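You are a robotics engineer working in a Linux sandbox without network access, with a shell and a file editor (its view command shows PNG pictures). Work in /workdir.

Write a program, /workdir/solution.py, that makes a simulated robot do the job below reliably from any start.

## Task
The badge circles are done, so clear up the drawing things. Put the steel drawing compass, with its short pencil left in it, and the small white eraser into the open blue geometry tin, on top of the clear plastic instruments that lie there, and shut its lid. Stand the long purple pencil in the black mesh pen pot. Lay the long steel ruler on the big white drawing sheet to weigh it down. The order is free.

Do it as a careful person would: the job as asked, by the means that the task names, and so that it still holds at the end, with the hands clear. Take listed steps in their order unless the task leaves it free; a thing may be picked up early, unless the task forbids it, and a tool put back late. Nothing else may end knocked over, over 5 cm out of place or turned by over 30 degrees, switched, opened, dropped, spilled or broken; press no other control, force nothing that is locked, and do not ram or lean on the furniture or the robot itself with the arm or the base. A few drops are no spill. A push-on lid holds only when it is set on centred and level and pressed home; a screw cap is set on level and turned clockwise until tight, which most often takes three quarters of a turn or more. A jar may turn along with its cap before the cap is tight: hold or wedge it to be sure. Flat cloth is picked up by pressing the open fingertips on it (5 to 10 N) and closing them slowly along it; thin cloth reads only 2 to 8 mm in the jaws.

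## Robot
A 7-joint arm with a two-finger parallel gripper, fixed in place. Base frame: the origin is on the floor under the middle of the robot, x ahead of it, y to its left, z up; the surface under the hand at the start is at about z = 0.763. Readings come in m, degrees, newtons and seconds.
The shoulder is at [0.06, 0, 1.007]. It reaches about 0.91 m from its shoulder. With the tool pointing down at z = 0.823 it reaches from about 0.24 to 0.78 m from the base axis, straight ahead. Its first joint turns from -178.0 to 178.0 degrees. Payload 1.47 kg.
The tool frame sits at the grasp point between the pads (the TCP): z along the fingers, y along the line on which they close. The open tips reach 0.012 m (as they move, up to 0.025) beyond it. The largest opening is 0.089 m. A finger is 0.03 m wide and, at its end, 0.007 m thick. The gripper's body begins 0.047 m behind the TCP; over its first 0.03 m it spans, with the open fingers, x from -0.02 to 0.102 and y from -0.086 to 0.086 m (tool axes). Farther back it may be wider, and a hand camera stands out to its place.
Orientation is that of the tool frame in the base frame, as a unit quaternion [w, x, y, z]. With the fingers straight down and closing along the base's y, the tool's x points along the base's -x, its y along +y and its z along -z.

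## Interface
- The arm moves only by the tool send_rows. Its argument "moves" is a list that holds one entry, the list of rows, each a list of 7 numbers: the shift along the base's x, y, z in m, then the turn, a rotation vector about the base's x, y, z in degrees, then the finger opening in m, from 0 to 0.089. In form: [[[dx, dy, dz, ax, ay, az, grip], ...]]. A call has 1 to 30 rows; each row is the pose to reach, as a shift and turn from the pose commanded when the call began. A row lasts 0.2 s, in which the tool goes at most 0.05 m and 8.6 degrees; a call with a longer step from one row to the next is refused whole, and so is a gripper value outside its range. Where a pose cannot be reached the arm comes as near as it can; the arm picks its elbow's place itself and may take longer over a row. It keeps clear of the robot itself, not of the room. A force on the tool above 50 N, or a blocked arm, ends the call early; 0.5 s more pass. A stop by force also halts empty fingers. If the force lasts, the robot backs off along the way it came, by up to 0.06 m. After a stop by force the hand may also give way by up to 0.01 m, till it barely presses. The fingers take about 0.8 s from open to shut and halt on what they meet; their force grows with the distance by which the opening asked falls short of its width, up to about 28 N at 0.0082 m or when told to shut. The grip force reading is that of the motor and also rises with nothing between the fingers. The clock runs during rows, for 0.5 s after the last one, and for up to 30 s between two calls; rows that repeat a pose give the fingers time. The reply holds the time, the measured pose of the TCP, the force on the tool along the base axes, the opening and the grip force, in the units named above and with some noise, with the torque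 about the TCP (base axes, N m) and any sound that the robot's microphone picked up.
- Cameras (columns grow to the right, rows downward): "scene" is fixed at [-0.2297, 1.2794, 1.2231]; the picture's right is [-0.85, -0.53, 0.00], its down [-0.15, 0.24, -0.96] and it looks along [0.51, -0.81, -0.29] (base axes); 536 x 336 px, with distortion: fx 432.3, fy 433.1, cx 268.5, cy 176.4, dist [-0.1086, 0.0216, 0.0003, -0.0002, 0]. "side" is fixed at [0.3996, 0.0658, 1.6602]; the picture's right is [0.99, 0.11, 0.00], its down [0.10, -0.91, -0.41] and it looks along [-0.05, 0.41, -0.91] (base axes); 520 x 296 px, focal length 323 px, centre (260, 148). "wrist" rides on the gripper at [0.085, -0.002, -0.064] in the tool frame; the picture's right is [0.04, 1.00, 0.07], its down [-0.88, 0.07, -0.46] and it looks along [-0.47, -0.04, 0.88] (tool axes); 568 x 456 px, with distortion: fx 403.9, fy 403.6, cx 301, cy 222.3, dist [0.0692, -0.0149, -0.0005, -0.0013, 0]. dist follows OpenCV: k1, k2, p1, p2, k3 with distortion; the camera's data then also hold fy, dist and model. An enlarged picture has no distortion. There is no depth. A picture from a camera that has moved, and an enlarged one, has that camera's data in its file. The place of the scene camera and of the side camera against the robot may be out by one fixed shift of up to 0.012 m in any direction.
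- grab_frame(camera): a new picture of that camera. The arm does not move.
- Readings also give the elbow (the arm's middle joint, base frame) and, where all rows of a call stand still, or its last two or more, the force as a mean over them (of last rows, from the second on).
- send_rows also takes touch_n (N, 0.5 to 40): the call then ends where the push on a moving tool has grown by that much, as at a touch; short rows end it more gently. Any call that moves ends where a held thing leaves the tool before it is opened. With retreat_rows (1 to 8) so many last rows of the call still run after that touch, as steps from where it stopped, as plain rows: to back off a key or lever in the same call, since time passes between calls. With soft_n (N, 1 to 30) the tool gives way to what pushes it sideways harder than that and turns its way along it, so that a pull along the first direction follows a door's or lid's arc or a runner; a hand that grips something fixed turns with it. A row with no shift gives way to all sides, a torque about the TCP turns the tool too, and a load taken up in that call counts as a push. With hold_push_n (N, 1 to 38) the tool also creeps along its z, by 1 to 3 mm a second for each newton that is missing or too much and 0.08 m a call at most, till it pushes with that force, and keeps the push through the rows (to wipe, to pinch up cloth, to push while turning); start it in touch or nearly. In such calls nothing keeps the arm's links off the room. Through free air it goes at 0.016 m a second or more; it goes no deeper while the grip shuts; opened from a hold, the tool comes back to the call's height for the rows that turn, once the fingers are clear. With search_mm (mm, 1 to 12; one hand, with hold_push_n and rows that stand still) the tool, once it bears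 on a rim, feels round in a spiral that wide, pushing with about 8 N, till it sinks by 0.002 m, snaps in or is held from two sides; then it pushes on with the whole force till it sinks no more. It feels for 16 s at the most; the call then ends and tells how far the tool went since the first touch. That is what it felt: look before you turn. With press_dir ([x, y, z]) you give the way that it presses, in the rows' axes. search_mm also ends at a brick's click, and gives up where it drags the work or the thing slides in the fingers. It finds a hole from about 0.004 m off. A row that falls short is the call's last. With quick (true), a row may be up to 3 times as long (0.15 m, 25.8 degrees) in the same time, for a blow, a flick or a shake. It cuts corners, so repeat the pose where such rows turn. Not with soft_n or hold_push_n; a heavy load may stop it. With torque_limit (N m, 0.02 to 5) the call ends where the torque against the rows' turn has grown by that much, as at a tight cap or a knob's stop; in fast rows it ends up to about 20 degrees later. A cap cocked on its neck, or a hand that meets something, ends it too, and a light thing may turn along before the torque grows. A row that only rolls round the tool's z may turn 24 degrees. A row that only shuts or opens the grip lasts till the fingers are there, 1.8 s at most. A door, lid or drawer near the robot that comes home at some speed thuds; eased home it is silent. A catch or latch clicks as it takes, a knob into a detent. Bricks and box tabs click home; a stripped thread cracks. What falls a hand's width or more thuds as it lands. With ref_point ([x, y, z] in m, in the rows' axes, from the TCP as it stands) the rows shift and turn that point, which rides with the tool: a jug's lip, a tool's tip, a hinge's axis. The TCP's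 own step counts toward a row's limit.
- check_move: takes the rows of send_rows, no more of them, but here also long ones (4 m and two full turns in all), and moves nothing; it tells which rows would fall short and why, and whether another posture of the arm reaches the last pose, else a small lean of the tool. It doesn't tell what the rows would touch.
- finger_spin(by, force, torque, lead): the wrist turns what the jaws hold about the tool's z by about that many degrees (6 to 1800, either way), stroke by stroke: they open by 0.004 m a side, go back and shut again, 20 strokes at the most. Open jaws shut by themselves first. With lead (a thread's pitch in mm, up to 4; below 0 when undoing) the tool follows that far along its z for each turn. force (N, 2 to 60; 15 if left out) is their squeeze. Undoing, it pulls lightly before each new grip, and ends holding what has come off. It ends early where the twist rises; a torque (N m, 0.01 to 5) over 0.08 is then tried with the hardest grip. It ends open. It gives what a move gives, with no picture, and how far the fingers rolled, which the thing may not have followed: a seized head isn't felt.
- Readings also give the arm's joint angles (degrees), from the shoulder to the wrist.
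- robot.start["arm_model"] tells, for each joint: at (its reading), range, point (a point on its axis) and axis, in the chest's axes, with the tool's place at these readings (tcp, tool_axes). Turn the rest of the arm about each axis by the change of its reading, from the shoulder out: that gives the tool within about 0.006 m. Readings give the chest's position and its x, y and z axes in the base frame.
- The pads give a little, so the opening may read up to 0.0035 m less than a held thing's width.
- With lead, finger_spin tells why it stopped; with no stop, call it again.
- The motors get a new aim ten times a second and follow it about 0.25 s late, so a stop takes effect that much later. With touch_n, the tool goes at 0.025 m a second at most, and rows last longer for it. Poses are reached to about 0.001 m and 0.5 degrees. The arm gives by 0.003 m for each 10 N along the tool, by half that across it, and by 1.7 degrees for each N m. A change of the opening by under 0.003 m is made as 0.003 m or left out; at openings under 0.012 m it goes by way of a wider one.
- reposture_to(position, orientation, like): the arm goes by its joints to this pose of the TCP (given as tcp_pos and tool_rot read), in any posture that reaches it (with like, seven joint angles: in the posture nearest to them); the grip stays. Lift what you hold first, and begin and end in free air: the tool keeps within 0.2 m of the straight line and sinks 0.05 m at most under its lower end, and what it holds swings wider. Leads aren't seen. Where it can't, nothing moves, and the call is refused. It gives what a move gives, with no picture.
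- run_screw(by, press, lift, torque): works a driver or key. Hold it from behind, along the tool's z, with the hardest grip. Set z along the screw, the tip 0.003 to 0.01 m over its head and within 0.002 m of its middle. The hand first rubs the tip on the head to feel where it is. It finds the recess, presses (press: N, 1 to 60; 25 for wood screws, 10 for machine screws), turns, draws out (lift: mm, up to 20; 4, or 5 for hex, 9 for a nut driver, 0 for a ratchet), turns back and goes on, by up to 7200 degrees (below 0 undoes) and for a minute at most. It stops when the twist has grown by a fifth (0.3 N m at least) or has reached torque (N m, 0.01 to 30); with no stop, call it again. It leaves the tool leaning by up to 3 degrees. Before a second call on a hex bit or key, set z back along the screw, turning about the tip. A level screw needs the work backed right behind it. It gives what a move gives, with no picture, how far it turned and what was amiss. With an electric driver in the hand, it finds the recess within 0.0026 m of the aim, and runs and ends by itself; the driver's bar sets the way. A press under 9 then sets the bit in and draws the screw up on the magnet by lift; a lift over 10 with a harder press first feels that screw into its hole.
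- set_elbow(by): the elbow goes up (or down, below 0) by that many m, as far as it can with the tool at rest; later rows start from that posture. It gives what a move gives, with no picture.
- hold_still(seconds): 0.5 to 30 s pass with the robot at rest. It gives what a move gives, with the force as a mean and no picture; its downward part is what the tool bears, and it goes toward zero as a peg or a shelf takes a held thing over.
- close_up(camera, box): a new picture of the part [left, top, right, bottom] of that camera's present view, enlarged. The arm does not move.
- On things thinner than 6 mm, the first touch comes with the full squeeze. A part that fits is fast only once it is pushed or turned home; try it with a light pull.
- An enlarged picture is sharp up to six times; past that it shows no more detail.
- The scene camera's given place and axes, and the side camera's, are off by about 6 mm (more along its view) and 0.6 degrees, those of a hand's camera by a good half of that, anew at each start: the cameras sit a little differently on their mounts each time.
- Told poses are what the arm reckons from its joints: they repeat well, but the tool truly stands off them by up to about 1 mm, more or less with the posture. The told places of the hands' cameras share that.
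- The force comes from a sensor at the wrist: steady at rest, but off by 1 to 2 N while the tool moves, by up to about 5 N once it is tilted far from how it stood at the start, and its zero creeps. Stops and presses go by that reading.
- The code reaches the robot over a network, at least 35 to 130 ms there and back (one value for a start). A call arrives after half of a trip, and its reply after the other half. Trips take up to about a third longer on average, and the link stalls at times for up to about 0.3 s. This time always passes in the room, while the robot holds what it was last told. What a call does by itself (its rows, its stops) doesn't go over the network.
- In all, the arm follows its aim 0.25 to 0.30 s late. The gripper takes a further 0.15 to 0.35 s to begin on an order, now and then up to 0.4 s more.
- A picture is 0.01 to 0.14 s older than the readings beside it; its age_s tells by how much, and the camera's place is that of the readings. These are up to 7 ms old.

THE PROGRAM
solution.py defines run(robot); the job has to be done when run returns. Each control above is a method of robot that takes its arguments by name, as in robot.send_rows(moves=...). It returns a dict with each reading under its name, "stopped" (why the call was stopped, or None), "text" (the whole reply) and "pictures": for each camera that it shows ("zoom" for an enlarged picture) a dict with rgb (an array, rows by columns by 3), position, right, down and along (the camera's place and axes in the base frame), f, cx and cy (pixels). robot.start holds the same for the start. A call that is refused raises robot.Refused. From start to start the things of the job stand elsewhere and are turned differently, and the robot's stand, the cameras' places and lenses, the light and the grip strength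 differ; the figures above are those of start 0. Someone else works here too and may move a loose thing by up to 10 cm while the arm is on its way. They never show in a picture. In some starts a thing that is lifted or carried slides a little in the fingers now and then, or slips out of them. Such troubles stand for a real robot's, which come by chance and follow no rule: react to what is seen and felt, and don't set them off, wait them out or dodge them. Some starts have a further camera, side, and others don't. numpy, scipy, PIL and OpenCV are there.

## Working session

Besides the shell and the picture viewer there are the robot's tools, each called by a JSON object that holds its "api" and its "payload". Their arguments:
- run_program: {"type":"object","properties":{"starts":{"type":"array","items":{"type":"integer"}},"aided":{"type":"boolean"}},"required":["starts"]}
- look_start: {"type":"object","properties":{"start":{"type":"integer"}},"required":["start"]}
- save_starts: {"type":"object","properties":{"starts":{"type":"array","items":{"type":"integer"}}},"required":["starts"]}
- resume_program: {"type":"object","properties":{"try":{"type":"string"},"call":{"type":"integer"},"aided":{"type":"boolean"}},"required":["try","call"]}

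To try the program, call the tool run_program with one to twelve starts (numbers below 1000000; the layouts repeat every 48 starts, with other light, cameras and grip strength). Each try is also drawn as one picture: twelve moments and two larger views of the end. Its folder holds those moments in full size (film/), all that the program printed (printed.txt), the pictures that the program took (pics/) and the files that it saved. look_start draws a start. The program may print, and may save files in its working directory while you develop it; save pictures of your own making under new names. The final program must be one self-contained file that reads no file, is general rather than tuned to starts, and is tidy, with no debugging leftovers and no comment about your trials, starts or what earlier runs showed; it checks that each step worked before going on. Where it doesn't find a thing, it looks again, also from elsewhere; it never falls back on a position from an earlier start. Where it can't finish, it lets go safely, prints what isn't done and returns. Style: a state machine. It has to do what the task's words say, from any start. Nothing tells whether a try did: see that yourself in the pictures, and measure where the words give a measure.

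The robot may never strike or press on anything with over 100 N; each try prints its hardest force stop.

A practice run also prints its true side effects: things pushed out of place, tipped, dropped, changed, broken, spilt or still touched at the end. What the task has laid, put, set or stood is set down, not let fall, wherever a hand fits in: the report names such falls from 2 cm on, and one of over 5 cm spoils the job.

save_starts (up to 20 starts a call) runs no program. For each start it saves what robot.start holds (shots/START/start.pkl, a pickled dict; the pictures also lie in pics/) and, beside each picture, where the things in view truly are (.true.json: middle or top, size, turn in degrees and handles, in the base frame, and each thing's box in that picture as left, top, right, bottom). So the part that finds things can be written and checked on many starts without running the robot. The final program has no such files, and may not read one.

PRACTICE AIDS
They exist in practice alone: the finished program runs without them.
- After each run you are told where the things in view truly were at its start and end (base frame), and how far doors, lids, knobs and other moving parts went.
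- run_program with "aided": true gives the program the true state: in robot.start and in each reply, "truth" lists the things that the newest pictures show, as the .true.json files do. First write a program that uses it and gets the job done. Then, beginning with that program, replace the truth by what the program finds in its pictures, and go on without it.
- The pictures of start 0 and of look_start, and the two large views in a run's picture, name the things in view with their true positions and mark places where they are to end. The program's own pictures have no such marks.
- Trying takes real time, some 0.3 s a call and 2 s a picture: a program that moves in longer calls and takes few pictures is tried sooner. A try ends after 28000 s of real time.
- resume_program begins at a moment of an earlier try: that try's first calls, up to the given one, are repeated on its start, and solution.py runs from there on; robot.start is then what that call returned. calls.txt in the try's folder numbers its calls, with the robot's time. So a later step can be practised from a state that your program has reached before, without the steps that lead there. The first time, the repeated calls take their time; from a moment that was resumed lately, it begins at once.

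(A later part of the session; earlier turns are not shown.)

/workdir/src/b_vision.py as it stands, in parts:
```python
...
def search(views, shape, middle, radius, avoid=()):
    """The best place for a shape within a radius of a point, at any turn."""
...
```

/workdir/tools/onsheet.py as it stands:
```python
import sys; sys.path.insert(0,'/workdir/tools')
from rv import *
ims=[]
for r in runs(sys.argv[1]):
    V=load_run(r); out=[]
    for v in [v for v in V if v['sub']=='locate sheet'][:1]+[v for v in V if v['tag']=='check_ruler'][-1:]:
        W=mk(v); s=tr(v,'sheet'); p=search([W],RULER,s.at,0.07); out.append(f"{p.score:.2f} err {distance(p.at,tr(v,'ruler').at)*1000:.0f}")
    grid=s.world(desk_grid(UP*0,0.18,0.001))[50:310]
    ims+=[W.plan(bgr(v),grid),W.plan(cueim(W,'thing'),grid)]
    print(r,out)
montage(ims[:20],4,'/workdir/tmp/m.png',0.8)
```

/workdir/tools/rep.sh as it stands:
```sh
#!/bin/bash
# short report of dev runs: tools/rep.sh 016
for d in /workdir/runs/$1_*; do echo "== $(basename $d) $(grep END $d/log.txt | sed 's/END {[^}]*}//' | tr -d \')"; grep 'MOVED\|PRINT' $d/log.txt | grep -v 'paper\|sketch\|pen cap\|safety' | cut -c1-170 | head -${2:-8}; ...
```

{"api": "run_program", "payload": {"starts": [26,3,5,7,10,11,12,13,15,17], "aided": true}}

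```text
start 26: the program ran to its end; ended at 403 s after 224 calls; force stops 0; side effects: none; picture: runs/017_start26/film.png
truly, at the start (base frame, m): drawing compass middle [0.597, 0.419, 0.758], turned -27.0 degrees; geometry tin inside top [0.479, 0.159, 0.755], turned 143.0 degrees; eraser middle [0.745, 0.262, 0.759], turned 95.0 degrees; geometry tin lid middle [0.443, 0.112, 0.821], turned to 104.9 degrees (shut 0.0, open 115.0); long pencil middle [0.365, 0.339, 0.756], turned 11.0 degrees; pen pot top [0.128, 0.577, 0.757], turned -49.0 degrees; steel ruler middle [0.158, 0.373, 0.753], turned 139.0 degrees; drawing sheet middle [0.438, 0.617, 0.753], its own corners [[0.261, 0.656, 0.753], [0.461, 0.436, 0.753], [0.616, 0.578, 0.753], [0.416, 0.797, 0.753]], 100% lying open; pen pot middle [0.128, 0.577, 0.802], turned -49.0 degrees; left table drawer middle [0.313, 0.485, 0.658], slid to 0.0 (shut 0.0, open 0.3); set square middle [0.437, 0.191, 0.755], turned 143.0 degrees
truly, at the end (base frame, m): geometry tin inside top [0.479, 0.159, 0.755], turned 143.0 degrees; eraser middle [0.53, 0.123, 0.762], turned 53.0 degrees; geometry tin lid middle [0.481, 0.162, 0.775], turned to -0.0 degrees (shut 0.0, open 115.0); long pencil middle [0.116, 0.58, 0.824], turned -23.0 degrees; pen pot top [0.128, 0.577, 0.757], turned -49.0 degrees; steel ruler middle [0.448, 0.621, 0.754], turned 106.0 degrees; drawing sheet middle [0.438, 0.617, 0.753], its own corners [[0.261, 0.655, 0.753], [0.461, 0.437, 0.753], [0.616, 0.578, 0.753], [0.415, 0.797, 0.753]], 100% lying open; pen pot middle [0.128, 0.577, 0.802], turned -49.0 degrees; paper offcut middle [0.208, 0.787, 0.753], its own corners [[0.169, 0.789, 0.753], [0.239, 0.762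, 0.753], [0.248, 0.785, 0.753], [0.178, 0.812, 0.753]], 100% lying open
truly, parts that move: geometry tin lid turns from 0 (shut) to 115 (open) degrees: 104.9 at the start, -0 to 110.2 on the way, -0 at the end; left table drawer slides from 0 (shut) to 300 (open) mm: 0 at the start, 0 to 0 on the way, 0 at the end; compass head turns from 0 (shut) to 48 (open) degrees: 11.8 at the start, 11.8 to 11.8 on the way, 11.8 at the end; compass needle leg turns from 6 (shut) to 90 (open) degrees: 23.6 at the start, 23.6 to 23.6 on the way, 23.6 at the end; compass clamp nut turns from 0 (shut) to 180 (open) degrees: 0 at the start, 0 to 0 on the way, 0 at the end; glue stick knob turns from 0 (shut) to 180 (open) degrees: -0 at the start, -0 to -0 on the way, -0 at the end; silver safety pin point turns from 0 (shut) to 28 (open) degrees: 0 at the start, 0 to 0 on the way, 0 at the end; stapler arm turns from 0 (shut) to 6 (open) degrees: -0 at the start, -0 to -0 on the way, -0 at the end
[99 shut_lid] lid: the tin is no longer where it was

start 3: the program ran to its end; ended at 481 s after 258 calls; force stops 0; side effects: none; picture: runs/017_start3/film.png
truly, at the start (base frame, m): drawing compass middle [0.495, 0.553, 0.769], turned -41.0 degrees; geometry tin inside top [0.506, 0.307, 0.765], turned 112.0 degrees; eraser middle [0.664, 0.36, 0.769], turned 79.0 degrees; geometry tin lid middle [0.459, 0.288, 0.833], turned to 95.0 degrees (shut 0.0, open 115.0); long pencil middle [0.308, 0.438, 0.767], turned -69.0 degrees; pen pot top [0.045, 0.668, 0.767], turned -71.0 degrees; steel ruler middle [0.224, 0.402, 0.764], turned -36.0 degrees; drawing sheet middle [0.329, 0.737, 0.763], its own corners [[0.148, 0.755, 0.763], [0.373, 0.561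, 0.763], [0.51, 0.72, 0.763], [0.285, 0.914, 0.763]], 100% lying open; pen pot middle [0.045, 0.668, 0.812], turned -71.0 degrees
truly, at the end (base frame, m): geometry tin inside top [0.506, 0.308, 0.765], turned 112.0 degrees; eraser middle [0.483, 0.368, 0.772], turned 23.0 degrees; geometry tin lid middle [0.509, 0.309, 0.786], turned to -0.0 degrees (shut 0.0, open 115.0); long pencil middle [0.03, 0.67, 0.837], turned 164.0 degrees; pen pot top [0.045, 0.668, 0.767], turned -71.0 degrees; steel ruler middle [0.338, 0.741, 0.764], turned -68.0 degrees; drawing sheet middle [0.328, 0.737, 0.763], its own corners [[0.147, 0.755, 0.763], [0.371, 0.56, 0.763], [0.509, 0.719, 0.763], [0.285, 0.914, 0.763]], 100% lying open; pen pot middle [0.045, 0.668, 0.812], turned -71.0 degrees; paper offcut middle [0.08, 0.879, 0.763], its own corners [[0.041, 0.876, 0.763], [0.114, 0.858, 0.763], [0.119, 0.881, 0.763], [0.047, 0.899, 0.763]], 100% lying open
truly, parts that move: geometry tin lid turns from 0 (shut) to 115 (open) degrees: 95 at the start, -0 to 110.7 on the way, -0 at the end; compass head turns from 0 (shut) to 48 (open) degrees: 11.8 at the start, 11.8 to 11.8 on the way, 11.8 at the end; compass needle leg turns from 6 (shut) to 90 (open) degrees: 23.6 at the start, 23.6 to 23.6 on the way, 23.6 at the end; compass clamp nut turns from 0 (shut) to 180 (open) degrees: 0 at the start, 0 to 0 on the way, 0 at the end
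[68 pick_eraser] eraser: the eraser is no longer where it was
[103 shut_lid] lid: the tin is no longer where it was

start 5: the program ran to its end; ended at 410 s after 218 calls; force stops 0; side effects: none; picture: runs/017_start5/film.png
truly, at the start (base frame, m): drawing compass middle [0.627, 0.431, 0.772], turned -68.0 degrees; geometry tin inside top [0.594, 0.186, 0.768], turned 107.0 degrees; eraser middle [0.722, 0.226, 0.773], turned 102.0 degrees; geometry tin lid middle [0.551, 0.173, 0.837], turned to 88.1 degrees (shut 0.0, open 115.0); long pencil middle [0.361, 0.387, 0.77], turned 107.0 degrees; pen pot top [0.283, 0.528, 0.771], turned -92.0 degrees; steel ruler middle [0.31, 0.285, 0.767], turned -48.0 degrees; drawing sheet middle [0.477, 0.627, 0.767], its own corners [[0.303, 0.678, 0.767], [0.488, 0.446, 0.767], [0.652, 0.576, 0.767], [0.467, 0.809, 0.767]], 100% lying open; pen pot middle [0.283, 0.528, 0.816], turned -92.0 degrees; left table drawer middle [0.343, 0.504, 0.672], slid to 0.0 (shut 0.0, open 0.3)
truly, at the end (base frame, m): drawing compass middle [0.607, 0.172, 0.775], turned 35.0 degrees; geometry tin inside top [0.595, 0.187, 0.768], turned 107.0 degrees; eraser middle [0.578, 0.247, 0.776], turned 17.0 degrees; geometry tin lid middle [0.598, 0.187, 0.789], turned to -0.0 degrees (shut 0.0, open 115.0); long pencil middle [0.273, 0.535, 0.838], turned -40.0 degrees; pen pot top [0.283, 0.528, 0.771], turned -92.0 degrees; steel ruler middle [0.484, 0.638, 0.767], turned -25.0 degrees; drawing sheet middle [0.478, 0.627, 0.767], its own corners [[0.303, 0.677, 0.767], [0.489, 0.445, 0.767], [0.652, 0.577, 0.767], [0.467, 0.809, 0.767]], 100% lying open; pen pot middle [0.283, 0.528, 0.816], turned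 -92.0 degrees
truly, parts that move: geometry tin lid turns from 0 (shut) to 115 (open) degrees: 88.1 at the start, -0 to 110.8 on the way, -0 at the end; left table drawer slides from 0 (shut) to 300 (open) mm: 0 at the start, 0 to 0 on the way, 0 at the end; compass head turns from 0 (shut) to 48 (open) degrees: 11.8 at the start, 11.8 to 11.8 on the way, 11.8 at the end; compass needle leg turns from 6 (shut) to 90 (open) degrees: 23.6 at the start, 23.6 to 23.6 on the way, 23.6 at the end; compass clamp nut turns from 0 (shut) to 180 (open) degrees: 0 at the start, 0 to 0 on the way, 0 at the end
[95 shut_lid] lid: the tin is no longer where it was

start 7: the program ran to its end; ended at 466 s after 257 calls; force stops 0; side effects: none; picture: runs/017_start7/film.png
truly, at the start (base frame, m): drawing compass middle [0.497, 0.504, 0.77], turned -39.0 degrees; geometry tin inside top [0.431, 0.297, 0.767], turned -172.0 degrees; eraser middle [0.642, 0.352, 0.771], turned 90.0 degrees; geometry tin lid middle [0.439, 0.238, 0.833], turned to 105.6 degrees (shut 0.0, open 115.0); long pencil middle [0.287, 0.434, 0.769], turned 94.0 degrees; pen pot top [0.012, 0.611, 0.769], turned -69.0 degrees; steel ruler middle [0.33, 0.196, 0.765], turned 139.0 degrees; drawing sheet middle [0.32, 0.665, 0.765], its own corners [[0.139, 0.681, 0.765], [0.365, 0.489, 0.765], [0.501, 0.649, 0.765], [0.275, 0.841, 0.765]], 100% lying open; geometry tin middle [0.431, 0.297, 0.776], turned -172.0 degrees; set square middle [0.378, 0.289, 0.768], turned -172.0 degrees; protractor middle [0.469, 0.302, 0.768], turned -170.0 degrees; compass head middle [0.458, 0.494, 0.77], turned to 11.8 degrees (shut 0.0, open 48.0); short pencil middle [0.515, 0.506, 0.771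], turned 36.0 degrees; compass needle leg middle [0.486, 0.523, 0.769], turned to 23.6 degrees (shut 6.0, open 90.0); compass clamp nut middle [0.533, 0.509, 0.771], turned to 0.0 degrees (shut 0.0, open 180.0); large paper disc middle [0.751, 0.238, 0.765], its own corners [[0.711, 0.234, 0.765], [0.755, 0.199, 0.765], [0.79, 0.242, 0.765], [0.746, 0.278, 0.765]], 100% lying open
truly, at the end (base frame, m): drawing compass middle [0.416, 0.292, 0.774], turned -64.0 degrees; geometry tin inside top [0.431, 0.297, 0.767], turned -172.0 degrees; eraser middle [0.493, 0.308, 0.774], turned 98.0 degrees; geometry tin lid middle [0.43, 0.3, 0.788], turned to -0.0 degrees (shut 0.0, open 115.0); long pencil middle [0.0, 0.612, 0.836], turned -13.0 degrees; pen pot top [0.012, 0.611, 0.769], turned -69.0 degrees; steel ruler middle [0.321, 0.678, 0.766], turned 166.0 degrees; drawing sheet middle [0.32, 0.663, 0.765], its own corners [[0.139, 0.677, 0.765], [0.368, 0.488, 0.765], [0.501, 0.65, 0.765], [0.272, 0.839, 0.765]], 100% lying open; pen pot middle [0.012, 0.611, 0.814], turned -69.0 degrees; paper offcut middle [0.07, 0.804, 0.765], its own corners [[0.031, 0.801, 0.765], [0.104, 0.783, 0.765], [0.109, 0.807, 0.765], [0.037, 0.825, 0.765]], 100% lying open
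truly, parts that move: geometry tin lid turns from 0 (shut) to 115 (open) degrees: 105.6 at the start, -0 to 110.8 on the way, -0 at the end; compass head turns from 0 (shut) to 48 (open) degrees: 11.8 at the start, 11.8 to 11.8 on the way, 11.8 at the end; compass needle leg turns from 6 (shut) to 90 (open) degrees: 23.6 at the start, 23.6 to 23.6 on the way, 23.6 at the end; compass clamp nut turns from 0 (shut) to 180 (open) degrees: 0 at the start, 0 to 0 on the way, 0 at the end
[97 shut_lid] lid: the tin is no longer where it was

start 10: the program ran to its end; ended at 495 s after 278 calls; force stops 0; side effects: none; picture: runs/017_start10/film.png
truly, at the start (base frame, m): drawing compass middle [0.566, 0.385, 0.756], turned -30.0 degrees; geometry tin inside top [0.528, 0.143, 0.752], turned 97.0 degrees; eraser middle [0.765, 0.235, 0.756], turned 76.0 degrees; geometry tin lid middle [0.469, 0.136, 0.818], turned to 105.3 degrees (shut 0.0, open 115.0); long pencil middle [0.405, 0.347, 0.754], turned -89.0 degrees; pen pot top [0.198, 0.561, 0.754], turned -48.0 degrees; steel ruler middle [0.283, 0.24, 0.751], turned -54.0 degrees; drawing sheet middle [0.414, 0.595, 0.751], its own corners [[0.238, 0.64, 0.751], [0.431, 0.414, 0.751], [0.59, 0.551, 0.751], [0.397, 0.776, 0.751]], 100% lying open; protractor middle [0.533, 0.105, 0.753], turned 99.0 degrees; geometry tin middle [0.528, 0.143, 0.761], turned 97.0 degrees; set square middle [0.521, 0.196, 0.753], turned 97.0 degrees
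truly, at the end (base frame, m): drawing compass middle [0.54, 0.129, 0.759], turned 25.0 degrees; geometry tin inside top [0.53, 0.144, 0.752], turned 96.0 degrees; eraser middle [0.525, 0.206, 0.759], turned 6.0 degrees; geometry tin lid middle [0.533, 0.144, 0.773], turned to -0.0 degrees (shut 0.0, open 115.0); long pencil middle [0.178, 0.575, 0.831], turned 146.0 degrees; pen pot top [0.198, 0.561, 0.754], turned -48.0 degrees; steel ruler middle [0.422, 0.605, 0.751], turned -23.0 degrees; drawing sheet middle [0.414, 0.595, 0.751], its own corners [[0.238, 0.64, 0.751], [0.431, 0.414, 0.751], [0.591, 0.551, 0.751], [0.397, 0.776, 0.751]], 100% lying open; pen pot middle [0.198, 0.561, 0.799], turned -48.0 degrees; left table drawer middle [0.285, 0.467, 0.656], slid to 0.0 (shut 0.0, open 0.3); paper offcut middle [0.189, 0.772, 0.751], its own corners [[0.15, 0.776, 0.751], [0.219, 0.747, 0.751], [0.228, 0.769, 0.751], [0.159, 0.798, 0.751]], 100% lying open; paper offcut middle [0.27, 0.825, 0.751], its own corners [[0.258, 0.856, 0.751], [0.25, 0.798, 0.751], [0.281, 0.794, 0.751], [0.289, 0.851, 0.751]], 100% lying open
truly, parts that move: geometry tin lid turns from 0 (shut) to 115 (open) degrees: 105.3 at the start, -0 to 111.2 on the way, -0 at the end; right table drawer slides from 0 (shut) to 300 (open) mm: 0 at the start, 0 to 0 on the way, 0 at the end; compass head turns from 0 (shut) to 48 (open) degrees: 11.8 at the start, 11.8 to 11.8 on the way, 11.8 at the end; compass needle leg turns from 6 (shut) to 90 (open) degrees: 23.6 at the start, 23.6 to 23.6 on the way, 23.6 at the end; compass clamp nut turns from 0 (shut) to 180 (open) degrees: 0 at the start, 0 to 0 on the way, 0 at the end; glue stick knob turns from 0 (shut) to 180 (open) degrees: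 -0 at the start, -0 to -0 on the way, -0 at the end; stapler arm turns from 0 (shut) to 6 (open) degrees: -0 at the start, -0 to -0 on the way, -0 at the end; left table drawer slides from 0 (shut) to 300 (open) mm: 0 at the start, 0 to 0 on the way, 0 at the end
[75 pick_eraser] eraser: the eraser is no longer where it was
[113 shut_lid] lid: the tin is no longer where it was

start 11: the program ran to its end; ended at 465 s after 270 calls; force stops 0; side effects: none; picture: runs/017_start11/film.png
truly, at the start (base frame, m): drawing compass middle [0.535, 0.459, 0.772], turned -31.0 degrees; geometry tin inside top [0.557, 0.242, 0.768], turned 140.0 degrees; eraser middle [0.671, 0.282, 0.772], turned -139.0 degrees; geometry tin lid middle [0.522, 0.2, 0.835], turned to 100.0 degrees (shut 0.0, open 115.0); long pencil middle [0.391, 0.348, 0.77], turned -102.0 degrees; pen pot top [0.096, 0.569, 0.77], turned 86.0 degrees; steel ruler middle [0.301, 0.287, 0.767], turned -50.0 degrees; drawing sheet middle [0.383, 0.642, 0.766], its own corners [[0.203, 0.669, 0.766], [0.418, 0.464, 0.766], [0.563, 0.616, 0.766], [0.348, 0.821, 0.766]], 100% lying open; protractor middle [0.587, 0.217, 0.769], turned 142.0 degrees; geometry tin middle [0.557, 0.242, 0.777], turned 140.0 degrees; set square middle [0.516, 0.276, 0.769], turned 140.0 degrees
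truly, at the end (base frame, m): drawing compass middle [0.545, 0.251, 0.775], turned -111.0 degrees; geometry tin inside top [0.558, 0.242, 0.768], turned 140.0 degrees; eraser middle [0.609, 0.203, 0.776], turned -129.0 degrees; geometry tin lid middle [0.56, 0.245, 0.789], turned to -0.0 degrees (shut 0.0, open 115.0); long pencil middle [0.084, 0.576, 0.84], turned 157.0 degrees; pen pot top [0.096, 0.569, 0.77], turned 86.0 degrees; steel ruler middle [0.397, 0.647, 0.767], turned -71.0 degrees; drawing sheet middle [0.38, 0.641, 0.766], its own corners [[0.2, 0.665, 0.766], [0.418, 0.464, 0.766], [0.56, 0.618, 0.766], [0.342, 0.819, 0.766]], 100% lying open; pen pot middle [0.096, 0.569, 0.815], turned 86.0 degrees; paper offcut middle [0.142, 0.796, 0.766], its own corners [[0.102, 0.795, 0.766], [0.174, 0.773, 0.766], [0.181, 0.796, 0.766], [0.109, 0.818, 0.766]], 100% lying open
truly, parts that move: geometry tin lid turns from 0 (shut) to 115 (open) degrees: 100 at the start, -0 to 109.4 on the way, -0 at the end; compass head turns from 0 (shut) to 48 (open) degrees: 11.8 at the start, 11.8 to 11.8 on the way, 11.8 at the end; compass needle leg turns from 6 (shut) to 90 (open) degrees: 23.6 at the start, 23.6 to 23.6 on the way, 23.6 at the end; compass clamp nut turns from 0 (shut) to 180 (open) degrees: 0 at the start, 0 to 0 on the way, 0 at the end
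[96 shut_lid] lid: the tin is no longer where it was

start 12: the program ran to its end; ended at 431 s after 229 calls; force stops 0; side effects: none; picture: runs/017_start12/film.png
truly, at the start (base frame, m): drawing compass middle [0.571, 0.381, 0.765], turned -56.0 degrees; geometry tin inside top [0.512, 0.133, 0.762], turned 141.0 degrees; eraser middle [0.694, 0.259, 0.766], turned 177.0 degrees; geometry tin lid middle [0.476, 0.087, 0.828], turned to 104.1 degrees (shut 0.0, open 115.0); long pencil middle [0.346, 0.352, 0.764], turned 46.0 degrees; pen pot top [0.178, 0.385, 0.764], turned -67.0 degrees; steel ruler middle [0.398, 0.088, 0.76], turned -58.0 degrees; drawing sheet middle [0.415, 0.582, 0.76], its own corners [[0.238, 0.622, 0.76], [0.436, 0.401, 0.76], [0.592, 0.541, 0.76], [0.394, 0.762, 0.76]], 100% lying open; protractor middle [0.542, 0.108, 0.763], turned 143.0 degrees; geometry tin middle [0.512, 0.133, 0.771], turned 141.0 degrees; set square middle [0.471, 0.166, 0.763], turned 141.0 degrees; large paper disc middle [0.784, 0.1, 0.76], its own corners [[0.744, 0.101, 0.76], [0.783, 0.061, 0.76], [0.823, 0.099, 0.76], [0.785, 0.141, 0.76]], 100% lying open; medium paper disc middle [0.842, 0.031, 0.76], its own corners [[0.814, 0.022, 0.76], [0.851, 0.003, 0.76], [0.87, 0.041, 0.76], [0.832, 0.06, 0.76]], 100% lying open; right table drawer middle [0.715, 0.001, 0.665], slid to 0.0 (shut 0.0, open 0.3)
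truly, at the end (base frame, m): drawing compass middle [0.499, 0.141, 0.769], turned -111.0 degrees; geometry tin inside top [0.513, 0.133, 0.762], turned 141.0 degrees; eraser middle [0.564, 0.093, 0.769], turned -128.0 degrees; geometry tin lid middle [0.515, 0.135, 0.783], turned to -0.0 degrees (shut 0.0, open 115.0); long pencil middle [0.168, 0.392, 0.831], turned -35.0 degrees; pen pot top [0.178, 0.385, 0.764], turned -67.0 degrees; steel ruler middle [0.419, 0.592, 0.761], turned -20.0 degrees; drawing sheet middle [0.416, 0.581, 0.76], its own corners [[0.238, 0.619, 0.76], [0.44, 0.401, 0.76], [0.594, 0.543, 0.76], [0.392, 0.761, 0.76]], 100% lying open; pen pot middle [0.178, 0.385, 0.809], turned -67.0 degrees; left table drawer middle [0.288, 0.451, 0.665], slid to 0.0 (shut 0.0, open 0.3); compass head middle [0.477, 0.175, 0.769], turned to 11.8 degrees (shut 0.0, open 48.0)
truly, parts that move: geometry tin lid turns from 0 (shut) to 115 (open) degrees: 104.1 at the start, -0 to 110.8 on the way, -0 at the end; right table drawer slides from 0 (shut) to 300 (open) mm: 0 at the start, 0 to 0 on the way, 0 at the end; left table drawer slides from 0 (shut) to 300 (open) mm: 0 at the start, 0 to 0 on the way, 0 at the end; compass head turns from 0 (shut) to 48 (open) degrees: 11.8 at the start, 11.8 to 11.8 on the way, 11.8 at the end; compass needle leg turns from 6 (shut) to 90 (open) degrees: 23.6 at the start, 23.6 to 23.6 on the way, 23.6 at the end; compass clamp nut turns from 0 (shut) to 180 (open) degrees: 0 at the start, 0 to 0 on the way, 0 at the end
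[101 shut_lid] lid: the tin is no longer where it was

start 13: the program ran to its end; ended at 475 s after 266 calls; force stops 0; side effects: none; picture: runs/017_start13/film.png
truly, at the start (base frame, m): drawing compass middle [0.491, 0.516, 0.768], turned -58.0 degrees; geometry tin inside top [0.471, 0.265, 0.764], turned 138.0 degrees; eraser middle [0.637, 0.3, 0.768], turned 143.0 degrees; geometry tin lid middle [0.434, 0.225, 0.831], turned to 100.0 degrees (shut 0.0, open 115.0); long pencil middle [0.33, 0.381, 0.766], turned -166.0 degrees; pen pot top [0.066, 0.625, 0.766], turned 162.0 degrees; steel ruler middle [0.24, 0.31, 0.763], turned -43.0 degrees; drawing sheet middle [0.324, 0.685, 0.762], its own corners [[0.143, 0.706, 0.762], [0.364, 0.508, 0.762], [0.504, 0.664, 0.762], [0.284, 0.862, 0.762]], 100% lying open; protractor middle [0.5, 0.239, 0.765], turned 140.0 degrees; geometry tin middle [0.471, 0.265, 0.773], turned 138.0 degrees; set square middle [0.431, 0.301, 0.765], turned 138.0 degrees
truly, at the end (base frame, m): drawing compass middle [0.456, 0.276, 0.771], turned -115.0 degrees; geometry tin inside top [0.471, 0.266, 0.764], turned 138.0 degrees; eraser middle [0.518, 0.225, 0.772], turned -132.0 degrees; geometry tin lid middle [0.473, 0.268, 0.785], turned to -0.0 degrees (shut 0.0, open 115.0); long pencil middle [0.052, 0.63, 0.836], turned 159.0 degrees; pen pot top [0.066, 0.625, 0.766], turned 162.0 degrees; steel ruler middle [0.329, 0.705, 0.763], turned -69.0 degrees; drawing sheet middle [0.323, 0.687, 0.763], its own corners [[0.143, 0.706, 0.762], [0.366, 0.511, 0.767], [0.504, 0.668, 0.772], [0.281, 0.864, 0.762]], 100% lying open; pen pot middle [0.066, 0.625, 0.811], turned 162.0 degrees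; paper offcut middle [0.078, 0.831, 0.762], its own corners [[0.039, 0.83, 0.762], [0.111, 0.81, 0.762], [0.117, 0.833, 0.762], [0.045, 0.853, 0.762]], 100% lying open
truly, parts that move: geometry tin lid turns from 0 (shut) to 115 (open) degrees: 100 at the start, -0 to 109.9 on the way, -0 at the end; compass head turns from 0 (shut) to 48 (open) degrees: 11.8 at the start, 11.8 to 11.8 on the way, 11.8 at the end; compass needle leg turns from 6 (shut) to 90 (open) degrees: 23.6 at the start, 23.6 to 23.6 on the way, 23.6 at the end; compass clamp nut turns from 0 (shut) to 180 (open) degrees: 0 at the start, 0 to 0 on the way, 0 at the end
[98 shut_lid] lid: the tin is no longer where it was

start 15: the program ran to its end; ended at 424 s after 241 calls; force stops 0; side effects: none; picture: runs/017_start15/film.png
truly, at the start (base frame, m): drawing compass middle [0.584, 0.468, 0.766], turned -30.0 degrees; geometry tin inside top [0.521, 0.263, 0.763], turned 158.0 degrees; eraser middle [0.758, 0.292, 0.767], turned -82.0 degrees; geometry tin lid middle [0.498, 0.204, 0.827], turned to 110.1 degrees (shut 0.0, open 115.0); long pencil middle [0.343, 0.447, 0.764], turned 68.0 degrees; pen pot top [0.086, 0.549, 0.765], turned -4.0 degrees; steel ruler middle [0.252, 0.348, 0.761], turned -59.0 degrees; drawing sheet middle [0.435, 0.657, 0.761], its own corners [[0.258, 0.698, 0.761], [0.457, 0.477, 0.761], [0.613, 0.617, 0.761], [0.414, 0.838, 0.761]], 100% lying open; geometry tin middle [0.521, 0.263, 0.772], turned 158.0 degrees; protractor middle [0.558, 0.248, 0.763], turned 160.0 degrees; set square middle [0.472, 0.283, 0.763], turned 158.0 degrees
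truly, at the end (base frame, m): geometry tin inside top [0.522, 0.263, 0.763], turned 158.0 degrees; eraser middle [0.582, 0.242, 0.77], turned -112.0 degrees; geometry tin lid middle [0.523, 0.266, 0.783], turned to -0.0 degrees (shut 0.0, open 115.0); long pencil middle [0.075, 0.556, 0.832], turned -26.0 degrees; pen pot top [0.086, 0.549, 0.765], turned -4.0 degrees; steel ruler middle [0.444, 0.659, 0.761], turned -80.0 degrees; drawing sheet middle [0.433, 0.657, 0.761], its own corners [[0.256, 0.696, 0.761], [0.457, 0.477, 0.761], [0.611, 0.619, 0.761], [0.41, 0.838, 0.761]], 100% lying open; pen pot middle [0.086, 0.549, 0.81], turned -4.0 degrees
truly, parts that move: geometry tin lid turns from 0 (shut) to 115 (open) degrees: 110.1 at the start, -0 to 110.2 on the way, -0 at the end; compass head turns from 0 (shut) to 48 (open) degrees: 11.8 at the start, 11.8 to 11.8 on the way, 11.8 at the end; compass needle leg turns from 6 (shut) to 90 (open) degrees: 23.6 at the start, 23.6 to 23.6 on the way, 23.6 at the end; compass clamp nut turns from 0 (shut) to 180 (open) degrees: 0 at the start, 0 to 0 on the way, 0 at the end
[88 shut_lid] lid: the tin is no longer where it was

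start 17: the program ran to its end; ended at 459 s after 249 calls; force stops 0; side effects: none; picture: runs/017_start17/film.png
truly, at the start (base frame, m): drawing compass middle [0.585, 0.501, 0.766], turned -39.0 degrees; geometry tin inside top [0.538, 0.161, 0.763], turned 89.0 degrees; eraser middle [0.754, 0.395, 0.767], turned -83.0 degrees; geometry tin lid middle [0.483, 0.162, 0.83], turned to 100.0 degrees (shut 0.0, open 115.0); long pencil middle [0.371, 0.448, 0.765], turned 47.0 degrees; pen pot top [0.253, 0.542, 0.765], turned 35.0 degrees; steel ruler middle [0.265, 0.357, 0.761], turned 141.0 degrees; drawing sheet middle [0.411, 0.685, 0.761], its own corners [[0.231, 0.709, 0.761], [0.448, 0.507, 0.761], [0.591, 0.66, 0.761], [0.373, 0.863, 0.761]], 100% lying open; pen pot middle [0.253, 0.542, 0.81], turned 35.0 degrees
truly, at the end (base frame, m): drawing compass middle [0.546, 0.144, 0.77], turned 19.0 degrees; geometry tin inside top [0.538, 0.161, 0.763], turned 89.0 degrees; eraser middle [0.541, 0.225, 0.77], turned -2.0 degrees; geometry tin lid middle [0.541, 0.161, 0.784], turned to -0.0 degrees (shut 0.0, open 115.0); long pencil middle [0.245, 0.551, 0.833], turned -40.0 degrees; pen pot top [0.253, 0.542, 0.765], turned 35.0 degrees; steel ruler middle [0.417, 0.7, 0.762], turned 168.0 degrees; drawing sheet middle [0.411, 0.684, 0.761], its own corners [[0.231, 0.708, 0.761], [0.448, 0.507, 0.761], [0.591, 0.661, 0.761], [0.373, 0.862, 0.761]], 100% lying open; pen pot middle [0.253, 0.542, 0.81], turned 35.0 degrees
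truly, parts that move: geometry tin lid turns from 0 (shut) to 115 (open) degrees: 100 at the start, -0 to 111 on the way, -0 at the end; compass head turns from 0 (shut) to 48 (open) degrees: 11.8 at the start, 11.8 to 11.8 on the way, 11.8 at the end; compass needle leg turns from 6 (shut) to 90 (open) degrees: 23.6 at the start, 23.6 to 23.6 on the way, 23.6 at the end; compass clamp nut turns from 0 (shut) to 180 (open) degrees: 0 at the start, 0 to 0 on the way, 0 at the end; glue stick knob turns from 0 (shut) to 180 (open) degrees: -0 at the start, -0 to -0 on the way, -0 at the end
[102 shut_lid] lid: the tin is no longer where it was
[179 lay_ruler] ruler: the arm did not get there: stopped in row 1: the held thing left the tool; the commanded pose is now the measured one
```

```bash
cd /workdir && cat > tools/slide.py <<'EOF'
import glob,re,sys,numpy as np
for f in sorted(glob.glob(f'/workdir/runs/{sys.argv[1]}_*/log.txt')):
    D={};ch=''
    for l in open(f):
        if 'STATE pick' in l: ch=l.split()[4]+l.split()[0][1:]
        m=re.search(r'in hand \[([^]]*)\] ',l)
        if m: D.setdefault(ch,[]).append(np.array(m[1].split(),float))
    o={k:np.ptp(np.array(v)[:-1],axis=0).astype(int).tolist() for k,v in D.items() if len(v)>1}
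    o={k:v for k,v in o.items() if max(v)>3}
    if o: print(f[14:-8],'slid',o)
EOF
tools/rep.sh 017 4; python3 tools/slide.py 017
```

```text
== 017_start10 [278 495s]  {survey: 1, compass: 2, eraser: 3, lid: 2, ruler: 4, pencil: 2} real 588 cpu 45
[75 150s] PRINT eraser: the eraser is no longer where it was
[113 207s] PRINT lid: the tin is no longer where it was
== 017_start11 [270 465s]  {survey: 1, compass: 2, eraser: 2, lid: 2, ruler: 4, pencil: 2} real 565 cpu 43
[96 191s] PRINT lid: the tin is no longer where it was
== 017_start12 [229 431s]  {survey: 1, compass: 2, eraser: 2, lid: 2, ruler: 3, pencil: 2} real 513 cpu 41
[101 193s] PRINT lid: the tin is no longer where it was
== 017_start13 [266 475s]  {survey: 1, compass: 2, eraser: 2, lid: 2, ruler: 4, pencil: 2} real 567 cpu 43
[98 192s] PRINT lid: the tin is no longer where it was
[216 378s] MOVED steel ruler [ 0.002 -0.001  0.006] now [0.208, 0.323, 0.771] tcp [0.1801, 0.2372, 0.7796] last seen at call 215
== 017_start15 [241 424s]  {survey: 1, compass: 2, eraser: 2, lid: 2, ruler: 4, pencil: 2} real 513 cpu 42
[88 161s] PRINT lid: the tin is no longer where it was
[189 332s] MOVED steel ruler [0.007 0.    0.   ] now [0.247, 0.348, 0.761] tcp [0.2315, 0.2579, 0.7764] last seen at call 188
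== 017_start17 [249 459s]  {survey: 1, compass: 2, eraser: 2, lid: 2, ruler: 4, pencil: 2} real 564 cpu 43
[102 189s] PRINT lid: the tin is no longer where it was
[179 329s] PRINT ruler: the arm did not get there: stopped in row 1: the held thing left the tool; the commanded pose is now the measured one
[207 382s] MOVED steel ruler [ 0.001  0.003 -0.007] now [0.417, 0.7, 0.762] tcp [0.3379, 0.7044, 0.7904] last seen at call 206
== 017_start26 [224 403s]  {survey: 1, compass: 2, eraser: 2, lid: 2, ruler: 3, pencil: 2} real 485 cpu 41
[99 183s] PRINT lid: the tin is no longer where it was
[175 312s] MOVED steel ruler [0.003 0.001 0.006] now [0.208, 0.357, 0.762] tcp [0.195, 0.2601, 0.7713] last seen at call 174
== 017_start3 [258 481s]  {survey: 1, compass: 2, eraser: 3, lid: 2, ruler: 4, pencil: 2} real 563 cpu 45
[68 142s] PRINT eraser: the eraser is no longer where it was
[103 200s] PRINT lid: the tin is no longer where it was
[208 383s] MOVED steel ruler [0.005 0.001 0.006] now [0.211, 0.386, 0.772] tcp [0.2075, 0.2928, 0.7816] last seen at call 207
== 017_start5 [218 410s]  {survey: 1, compass: 2, eraser: 2, lid: 2, ruler: 3, pencil: 2} real 524 cpu 41
[95 189s] PRINT lid: the tin is no longer where it was
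== 017_start7 [257 466s]  {survey: 1, compass: 2, eraser: 2, lid: 2, ruler: 4, pencil: 2} real 566 cpu 43
[97 182s] PRINT lid: the tin is no longer where it was
017_start15 slid {'ruler182': [0, 1, 5]}
017_start17 slid {'ruler167': [1, 13, 12], 'ruler189': [1, 0, 4]}
017_start5 slid {'ruler160': [1, 1, 4]}
```

```bash
cd /workdir && grep -h 'confirm eraser' runs/017_start{3,10}/log.txt | cut -c1-120; grep -h 'confirm tin' runs/017_start3/log.txt | cut -c1-120; sed -n '/^\[176 /,/^\[189 /p' runs/017_start17/log.txt | grep -v STATE | cut -c1-210 | head -9; grep 'ruler at' runs/017_start17/log.txt | cut -c1-120| tail -5;  sed -n '/STATE lay_ruler/,/STATE choose/p' runs/017_start13/log.txt | cut -c1-150; python3 tools/onsheet.py '017*' | cut -c1-60 | tr '\n' ' '
```

```text
[68 142s]  confirm eraser at [0.6632 0.3601] yaw 80 err 0.8mm 1d score 0.52 seen 0.99 known off 1
[79 160s]  confirm eraser at [0.6635 0.361 ] yaw 80 err 1.1mm 1d score 0.52 seen 0.99 known off 1
[75 150s]  confirm eraser at [0.7657 0.2369] yaw 77 err 2.0mm 1d score 0.57 seen 0.98 known off 1
[89 168s]  confirm eraser at [0.7658 0.2371] yaw 78 err 2.2mm 2d score 0.55 seen 0.97 known off 0
[28 65s]  confirm tin at [0.5047 0.3078] yaw 112 err 1.5mm 0d score 0.95 seen 1.00 known off 2
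[50 109s]  confirm tin at [0.5042 0.3071] yaw 113 err 0.8mm 1d score 0.30 seen 0.32 known off 1
[89 175s]  confirm tin at [0.505  0.3076] yaw 113 err 0.6mm 1d score 0.34 seen 0.36 known off 1
[103 200s]  confirm tin at [0.4824 0.2982] yaw 112 err 24.3mm -0d score 0.19 seen 0.26 known off 1
[110 211s]  confirm tin at [0.482  0.2977] yaw 110 err 24.8mm -2d score 0.19 seen 0.26 known off 1
[176 325s]    . send_rows 1  [0.1973, 0.3107, 0.7773] w 0.0007 f [1.0, -0.2, -0.1]   q [112, -87, -132, 160, -137, 16, 98]  
[177 328s]    . send_rows 14  [0.1962, 0.3231, 0.8357] w 0.0 f [0.1, -0.2, 0.0] [0.03, 0.02, 0.0] in hand [82. 12. 59.] q [140, -61, -78, 153, -70, 60, 108]  
[179 329s]    . send_rows 22  [0.196, 0.323, 0.8354] w 0.0 f [0.1, -0.3, 0.0] [0.05, 0.02, 0.0] in hand [81. 25. 71.] q [140, -61, -79, 153, -70, 60, 108] stopped in row 1: the held thing left the tool; the com
[179 329s] PRINT ruler: the arm did not get there: stopped in row 1: the held thing left the tool; the commanded pose is now the measured one
[180 330s]    . send_rows 1  [0.1959, 0.323, 0.8354] w 0.0 f [0.0, -0.2, 0.0] [0.03, 0.0, 0.0] in hand [82. 25. 71.] q [140, -61, -79, 153, -70, 60, 108]  
[181 331s]    . send_rows 1  [0.196, 0.323, 0.8354] w 0.0 f [0.1, -0.2, 0.0]   q [140, -61, -79, 153, -70, 60, 108]  
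[182 338s]    . send_rows 20  [0.3775, 0.6183, 1.1043] w 0.0887 f [0.2, -0.2, -0.1]   q [86, 26, -31, 74, 17, 56, -9]  
[183 339s]    . reposture_to 0  [0.3774, 0.618, 1.1043] w 0.0887 f [-0.1, 0.0, 0.1]   q [65, 23, -2, 75, 1, 54, 0]  
[184 340s]    . send_rows 2  [0.3776, 0.618, 1.1039] w 0.0887 f [0.1, 0.0, 0.1]   q [65, 23, -2, 75, 1, 54, 0]  
[170 313s]  confirm ruler at [0.2841 0.3229] yaw 5 err 1.1mm -0d score 0.31 seen 0.42 known off 1
[185 340s]  seek look_at_sheet ruler at [0.3572 0.6391] yaw 128 err 330.7mm -59d score 0.10 seen 1.00
[188 346s]  seek size_up_ruler ruler at [0.2786 0.319 ] yaw 7 err 1.1mm -0d score 0.64 seen 1.00
[192 352s]  confirm ruler at [0.2787 0.3185] yaw 7 err 0.8mm -0d score 0.33 seen 0.43 known off 1
[218 399s]  seek look_at_sheet ruler at [0.4305 0.6973] yaw 168 err 13.8mm -0d score 0.52 seen 1.00
[217 382s] STATE lay_ruler ruler
[219 387s]    . send_rows 19  [0.3505, 0.6143, 0.8363] w 0.0008 f [-0.4, -0.3, -0.3] [0.0, -0.06, 0.0] in hand [89. -1. 18.] q [75, 45, -11, 76, -1, 5
[220 388s]    . send_rows 2  [0.3507, 0.6146, 0.8358] w 0.0008 f [-0.3, -0.4, -0.4] [0.02, -0.05, 0.01] in hand [90.  0. 18.] q [75, 45, -11, 76, -1, 
[221 388s]  confirm sheet at [0.3244 0.6854] yaw 138 err 0.8mm -0d score 0.21 seen 0.21 known off 1
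[222 390s]    . send_rows 5 4.5 [0.3506, 0.6136, 0.8175] w 0.0008 f [-0.1, -0.1, -0.2] [-0.02, -0.02, 0.01] in hand [90. -0. 18.] q [74, 46, -10, 77, 
[223 395s]    . send_rows 30 2.5 [0.3504, 0.6142, 0.8006] w 0.0008 f [-0.1, 0.2, 1.2] [-0.15, -0.02, -0.01] in hand [89. -1. 18.] q [75, 48, -12, 77, 
[224 396s]    . send_rows 1  [0.3504, 0.6141, 0.8005] w 0.012 f [-0.2, 0.1, 0.2] [-0.01, -0.01, 0.0] in hand [93. -4. 37.] q [75, 48, -12, 77, 1, 50, 
[225 397s]    . send_rows 3  [0.3503, 0.6142, 0.7914] w 0.012 f [0.0, 0.4, 0.2]   q [75, 49, -12, 77, 1, 49, -38]  
[226 399s]    . send_rows 1  [0.3504, 0.6142, 0.7925] w 0.02 f [-0.2, 0.4, 0.0]   q [75, 49, -12, 77, 1, 49, -38]  
[227 400s]    . send_rows 1  [0.3503, 0.6142, 0.7935] w 0.028 f [-0.4, 0.0, 0.0]   q [75, 49, -12, 77, 1, 49, -38]  
[228 401s]    . send_rows 1  [0.3503, 0.6142, 0.7935] w 0.036 f [-0.5, 0.1, -0.1]   q [75, 49, -12, 77, 1, 49, -38]  
[229 402s]    . send_rows 1  [0.3503, 0.6141, 0.7935] w 0.044 f [-0.3, 0.0, 0.0]   q [75, 49, -12, 77, 1, 49, -38]  
[230 404s]    . send_rows 1  [0.3501, 0.6142, 0.7924] w 0.052 f [-0.6, 0.1, 0.1]   q [75, 49, -12, 77, 1, 49, -38]  
[231 405s]    . send_rows 1  [0.3501, 0.6142, 0.7924] w 0.06 f [-0.5, 0.1, 0.2]   q [75, 49, -12, 77, 1, 49, -38]  
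[232 407s]    . send_rows 6  [0.3504, 0.6139, 0.8418] w 0.06 f [0.2, 0.1, -0.1]   q [75, 45, -12, 76, 0, 54, -38]  
[232 407s] STATE choose ruler
017_start10 ['0.11 err 307'] 017_start11 ['0.12 err 438'] 017_start12 ['0.14 err 464'] 017_start13 ['0.12 err 458'] 017_start15 ['0.11 err 429'] 017_start17 ['0.11 err 279'] 017_start26 ['0.11 err 449'] 017_start3 ['0.12 err 427'] 017_start5 ['0.11 err 457'] 017_start7 ['0.11 err 405'] 
```

View /workdir/tmp/m.png

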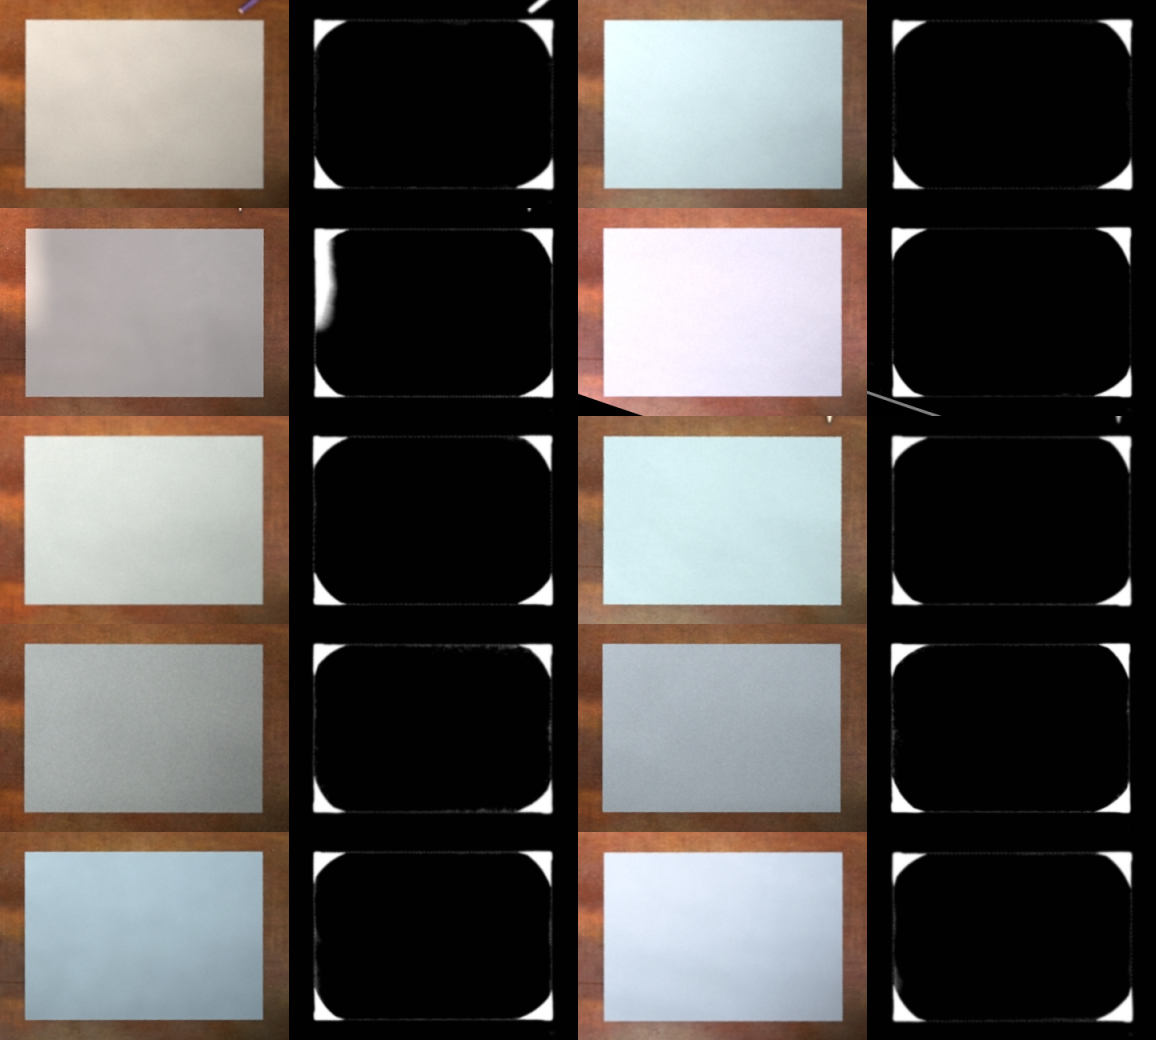

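```bash
cd /workdir && sed -i "s/v\['tag'\]=='check_ruler'/v['sub']=='locate sheet'/; s/ims+=\[W.plan(bgr(v),grid),W.plan(cueim(W,'thing'),grid)\]/ims+=[W.plan(bgr(v),grid)]/" tools/onsheet.py; python3 tools/onsheet.py '017*' | awk '{print $1,$5}' | tr '\n' ' '; sed -n '/^\[16[0-9] /,/^\[176 /p' runs/017_start17/log.txt | cut -c1-150 | head -18; grep -h -A12 'STATE pick_ruler' runs/017_*/log.txt | grep 'send_rows [0-9]* 5 ' | cut -c1-140
```

```text
017_start10 '0.58 017_start11 '0.52 017_start12 '0.32 017_start13 '0.51 017_start15 '0.53 017_start17 '0.52 017_start26 '0.62 017_start3 '0.67 017_start5 '0.59 017_start7 '0.42 [160 299s]    . send_rows 19  [0.3777, 0.6193, 1.1043] w 0.0887 f [0.2, -0.2, 0.2]   q [52, 24, 14, 74, -8, 55, 4]  
[161 300s]    . reposture_to 0  [0.3774, 0.6189, 1.1048] w 0.0887 f [0.1, 0.0, 0.1]   q [60, 23, 4, 74, -2, 55, 1]  
[162 301s]    . send_rows 2  [0.3773, 0.619, 1.1042] w 0.0887 f [0.3, 0.0, 0.2]   q [60, 23, 4, 74, -2, 55, 1]  
[163 301s]  seek look_at_sheet sheet at [0.4115 0.6849] yaw 137 err 0.8mm -0d score 0.91 seen 1.00
[163 301s]  seek look_at_sheet ruler at [0.3575 0.6388] yaw 128 err 324.5mm -57d score 0.10 seen 1.00
[163 301s] STATE size_up_ruler ruler
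[164 306s]    . send_rows 17  [0.258, 0.2851, 1.0882] w 0.0887 f [0.2, -0.1, 0.0]   q [56, -45, -1, 142, -1, 60, 0]  
[165 307s]    . send_rows 2  [0.2581, 0.2855, 1.0883] w 0.0887 f [0.1, 0.0, 0.0]   q [56, -45, -1, 142, -1, 60, 0]  
[166 307s]  seek size_up_ruler ruler at [0.2839 0.3235] yaw 5 err 1.0mm -0d score 0.69 seen 1.00
[167 307s] STATE pick_ruler ruler
[168 312s]    . send_rows 13  [0.1956, 0.3231, 0.8359] w 0.0449 f [0.2, -0.1, 0.2]   q [52, -15, 15, 159, 18, 28, 46]  
[169 313s]    . send_rows 2  [0.1956, 0.323, 0.8357] w 0.0449 f [0.1, -0.2, 0.1]   q [52, -15, 15, 159, 18, 28, 46]  
[170 313s]  confirm ruler at [0.2841 0.3229] yaw 5 err 1.1mm -0d score 0.31 seen 0.42 known off 1
[171 318s]    . send_rows 11  [0.1995, 0.2718, 0.7761] w 0.0449 f [1.1, -0.1, -0.2]   q [110, -76, -136, 162, -133, 5, 92]  
[172 320s]    . send_rows 8 5 [0.1972, 0.3107, 0.7775] w 0.0449 f [0.9, -0.1, -0.2]   q [112, -87, -132, 160, -137, 16, 98]  
[173 321s]    . send_rows 1  [0.1973, 0.3107, 0.7775] w 0.0296 f [1.1, -0.1, -0.6]   q [112, -87, -132, 160, -137, 16, 98]  
[174 322s]    . send_rows 1  [0.1972, 0.3107, 0.7774] w 0.0201 f [1.0, -0.2, -0.6]   q [112, -87, -132, 160, -137, 16, 98]  
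[175 323s]    . send_rows 1  [0.1973, 0.3107, 0.7774] w 0.0119 f [1.0, -0.1, -0.5]   q [112, -87, -132, 160, -137, 16, 98]  
[225 390s]    . send_rows 8 5 [0.2426, 0.1509, 0.7659] w 0.0449 f [0.5, 0.1, 0.4]   q [88, -32, -104, 171, 44, 32, -64]  
[217 367s]    . send_rows 8 5 [0.1905, 0.2459, 0.7825] w 0.0455 f [-0.1, -0.2, -0.2]   q [40, 18, 58, 156, -71, 77, 80]  
[173 330s]    . send_rows 9 5 [0.3588, 0.0272, 0.7755] w 0.0445 f [1.1, -0.5, 0.0]   q [11, 15, -40, 154, 75, 71, -77]  
[212 374s]    . send_rows 8 5 [0.1793, 0.2373, 0.7782] w 0.0448 f [0.2, 0.1, -1.4]   q [79, 10, 22, 158, -65, 66, 78]  
[187 331s]    . send_rows 9 5 [0.2314, 0.2579, 0.7764] w 0.0456 f [0.1, 0.3, 0.5]   q [35, 15, 54, 160, -87, 70, 77]  
[172 320s]    . send_rows 8 5 [0.1972, 0.3107, 0.7775] w 0.0449 f [0.9, -0.1, -0.2]   q [112, -87, -132, 160, -137, 16, 98]  
[194 358s]    . send_rows 9 5 [0.2032, 0.3054, 0.7767] w 0.0449 f [1.0, -0.2, -0.2]   q [108, 8, -65, 168, 120, 59, -77]  
[171 308s]    . send_rows 8 5 [0.194, 0.2601, 0.7691] w 0.0445 f [0.0, 0.6, 0.0]   q [62, 13, 36, 159, -80, 67, 79]  
[204 379s]    . send_rows 8 5 [0.2063, 0.2921, 0.7786] w 0.0451 f [0.1, -0.9, -0.4]   q [45, 14, 49, 158, -89, 68, 75]  
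[165 313s]    . send_rows 8 5 [0.2301, 0.2648, 0.7826] w 0.0448 f [-0.2, 0.2, 0.1]   q [94, -85, -137, 166, -128, 18, 82]  
[204 368s]    . send_rows 8 5 [0.2758, 0.1571, 0.7822] w 0.0445 f [-1.5, 1.2, -1.0]   q [92, -18, -99, 167, 65, 44, -71]  
```

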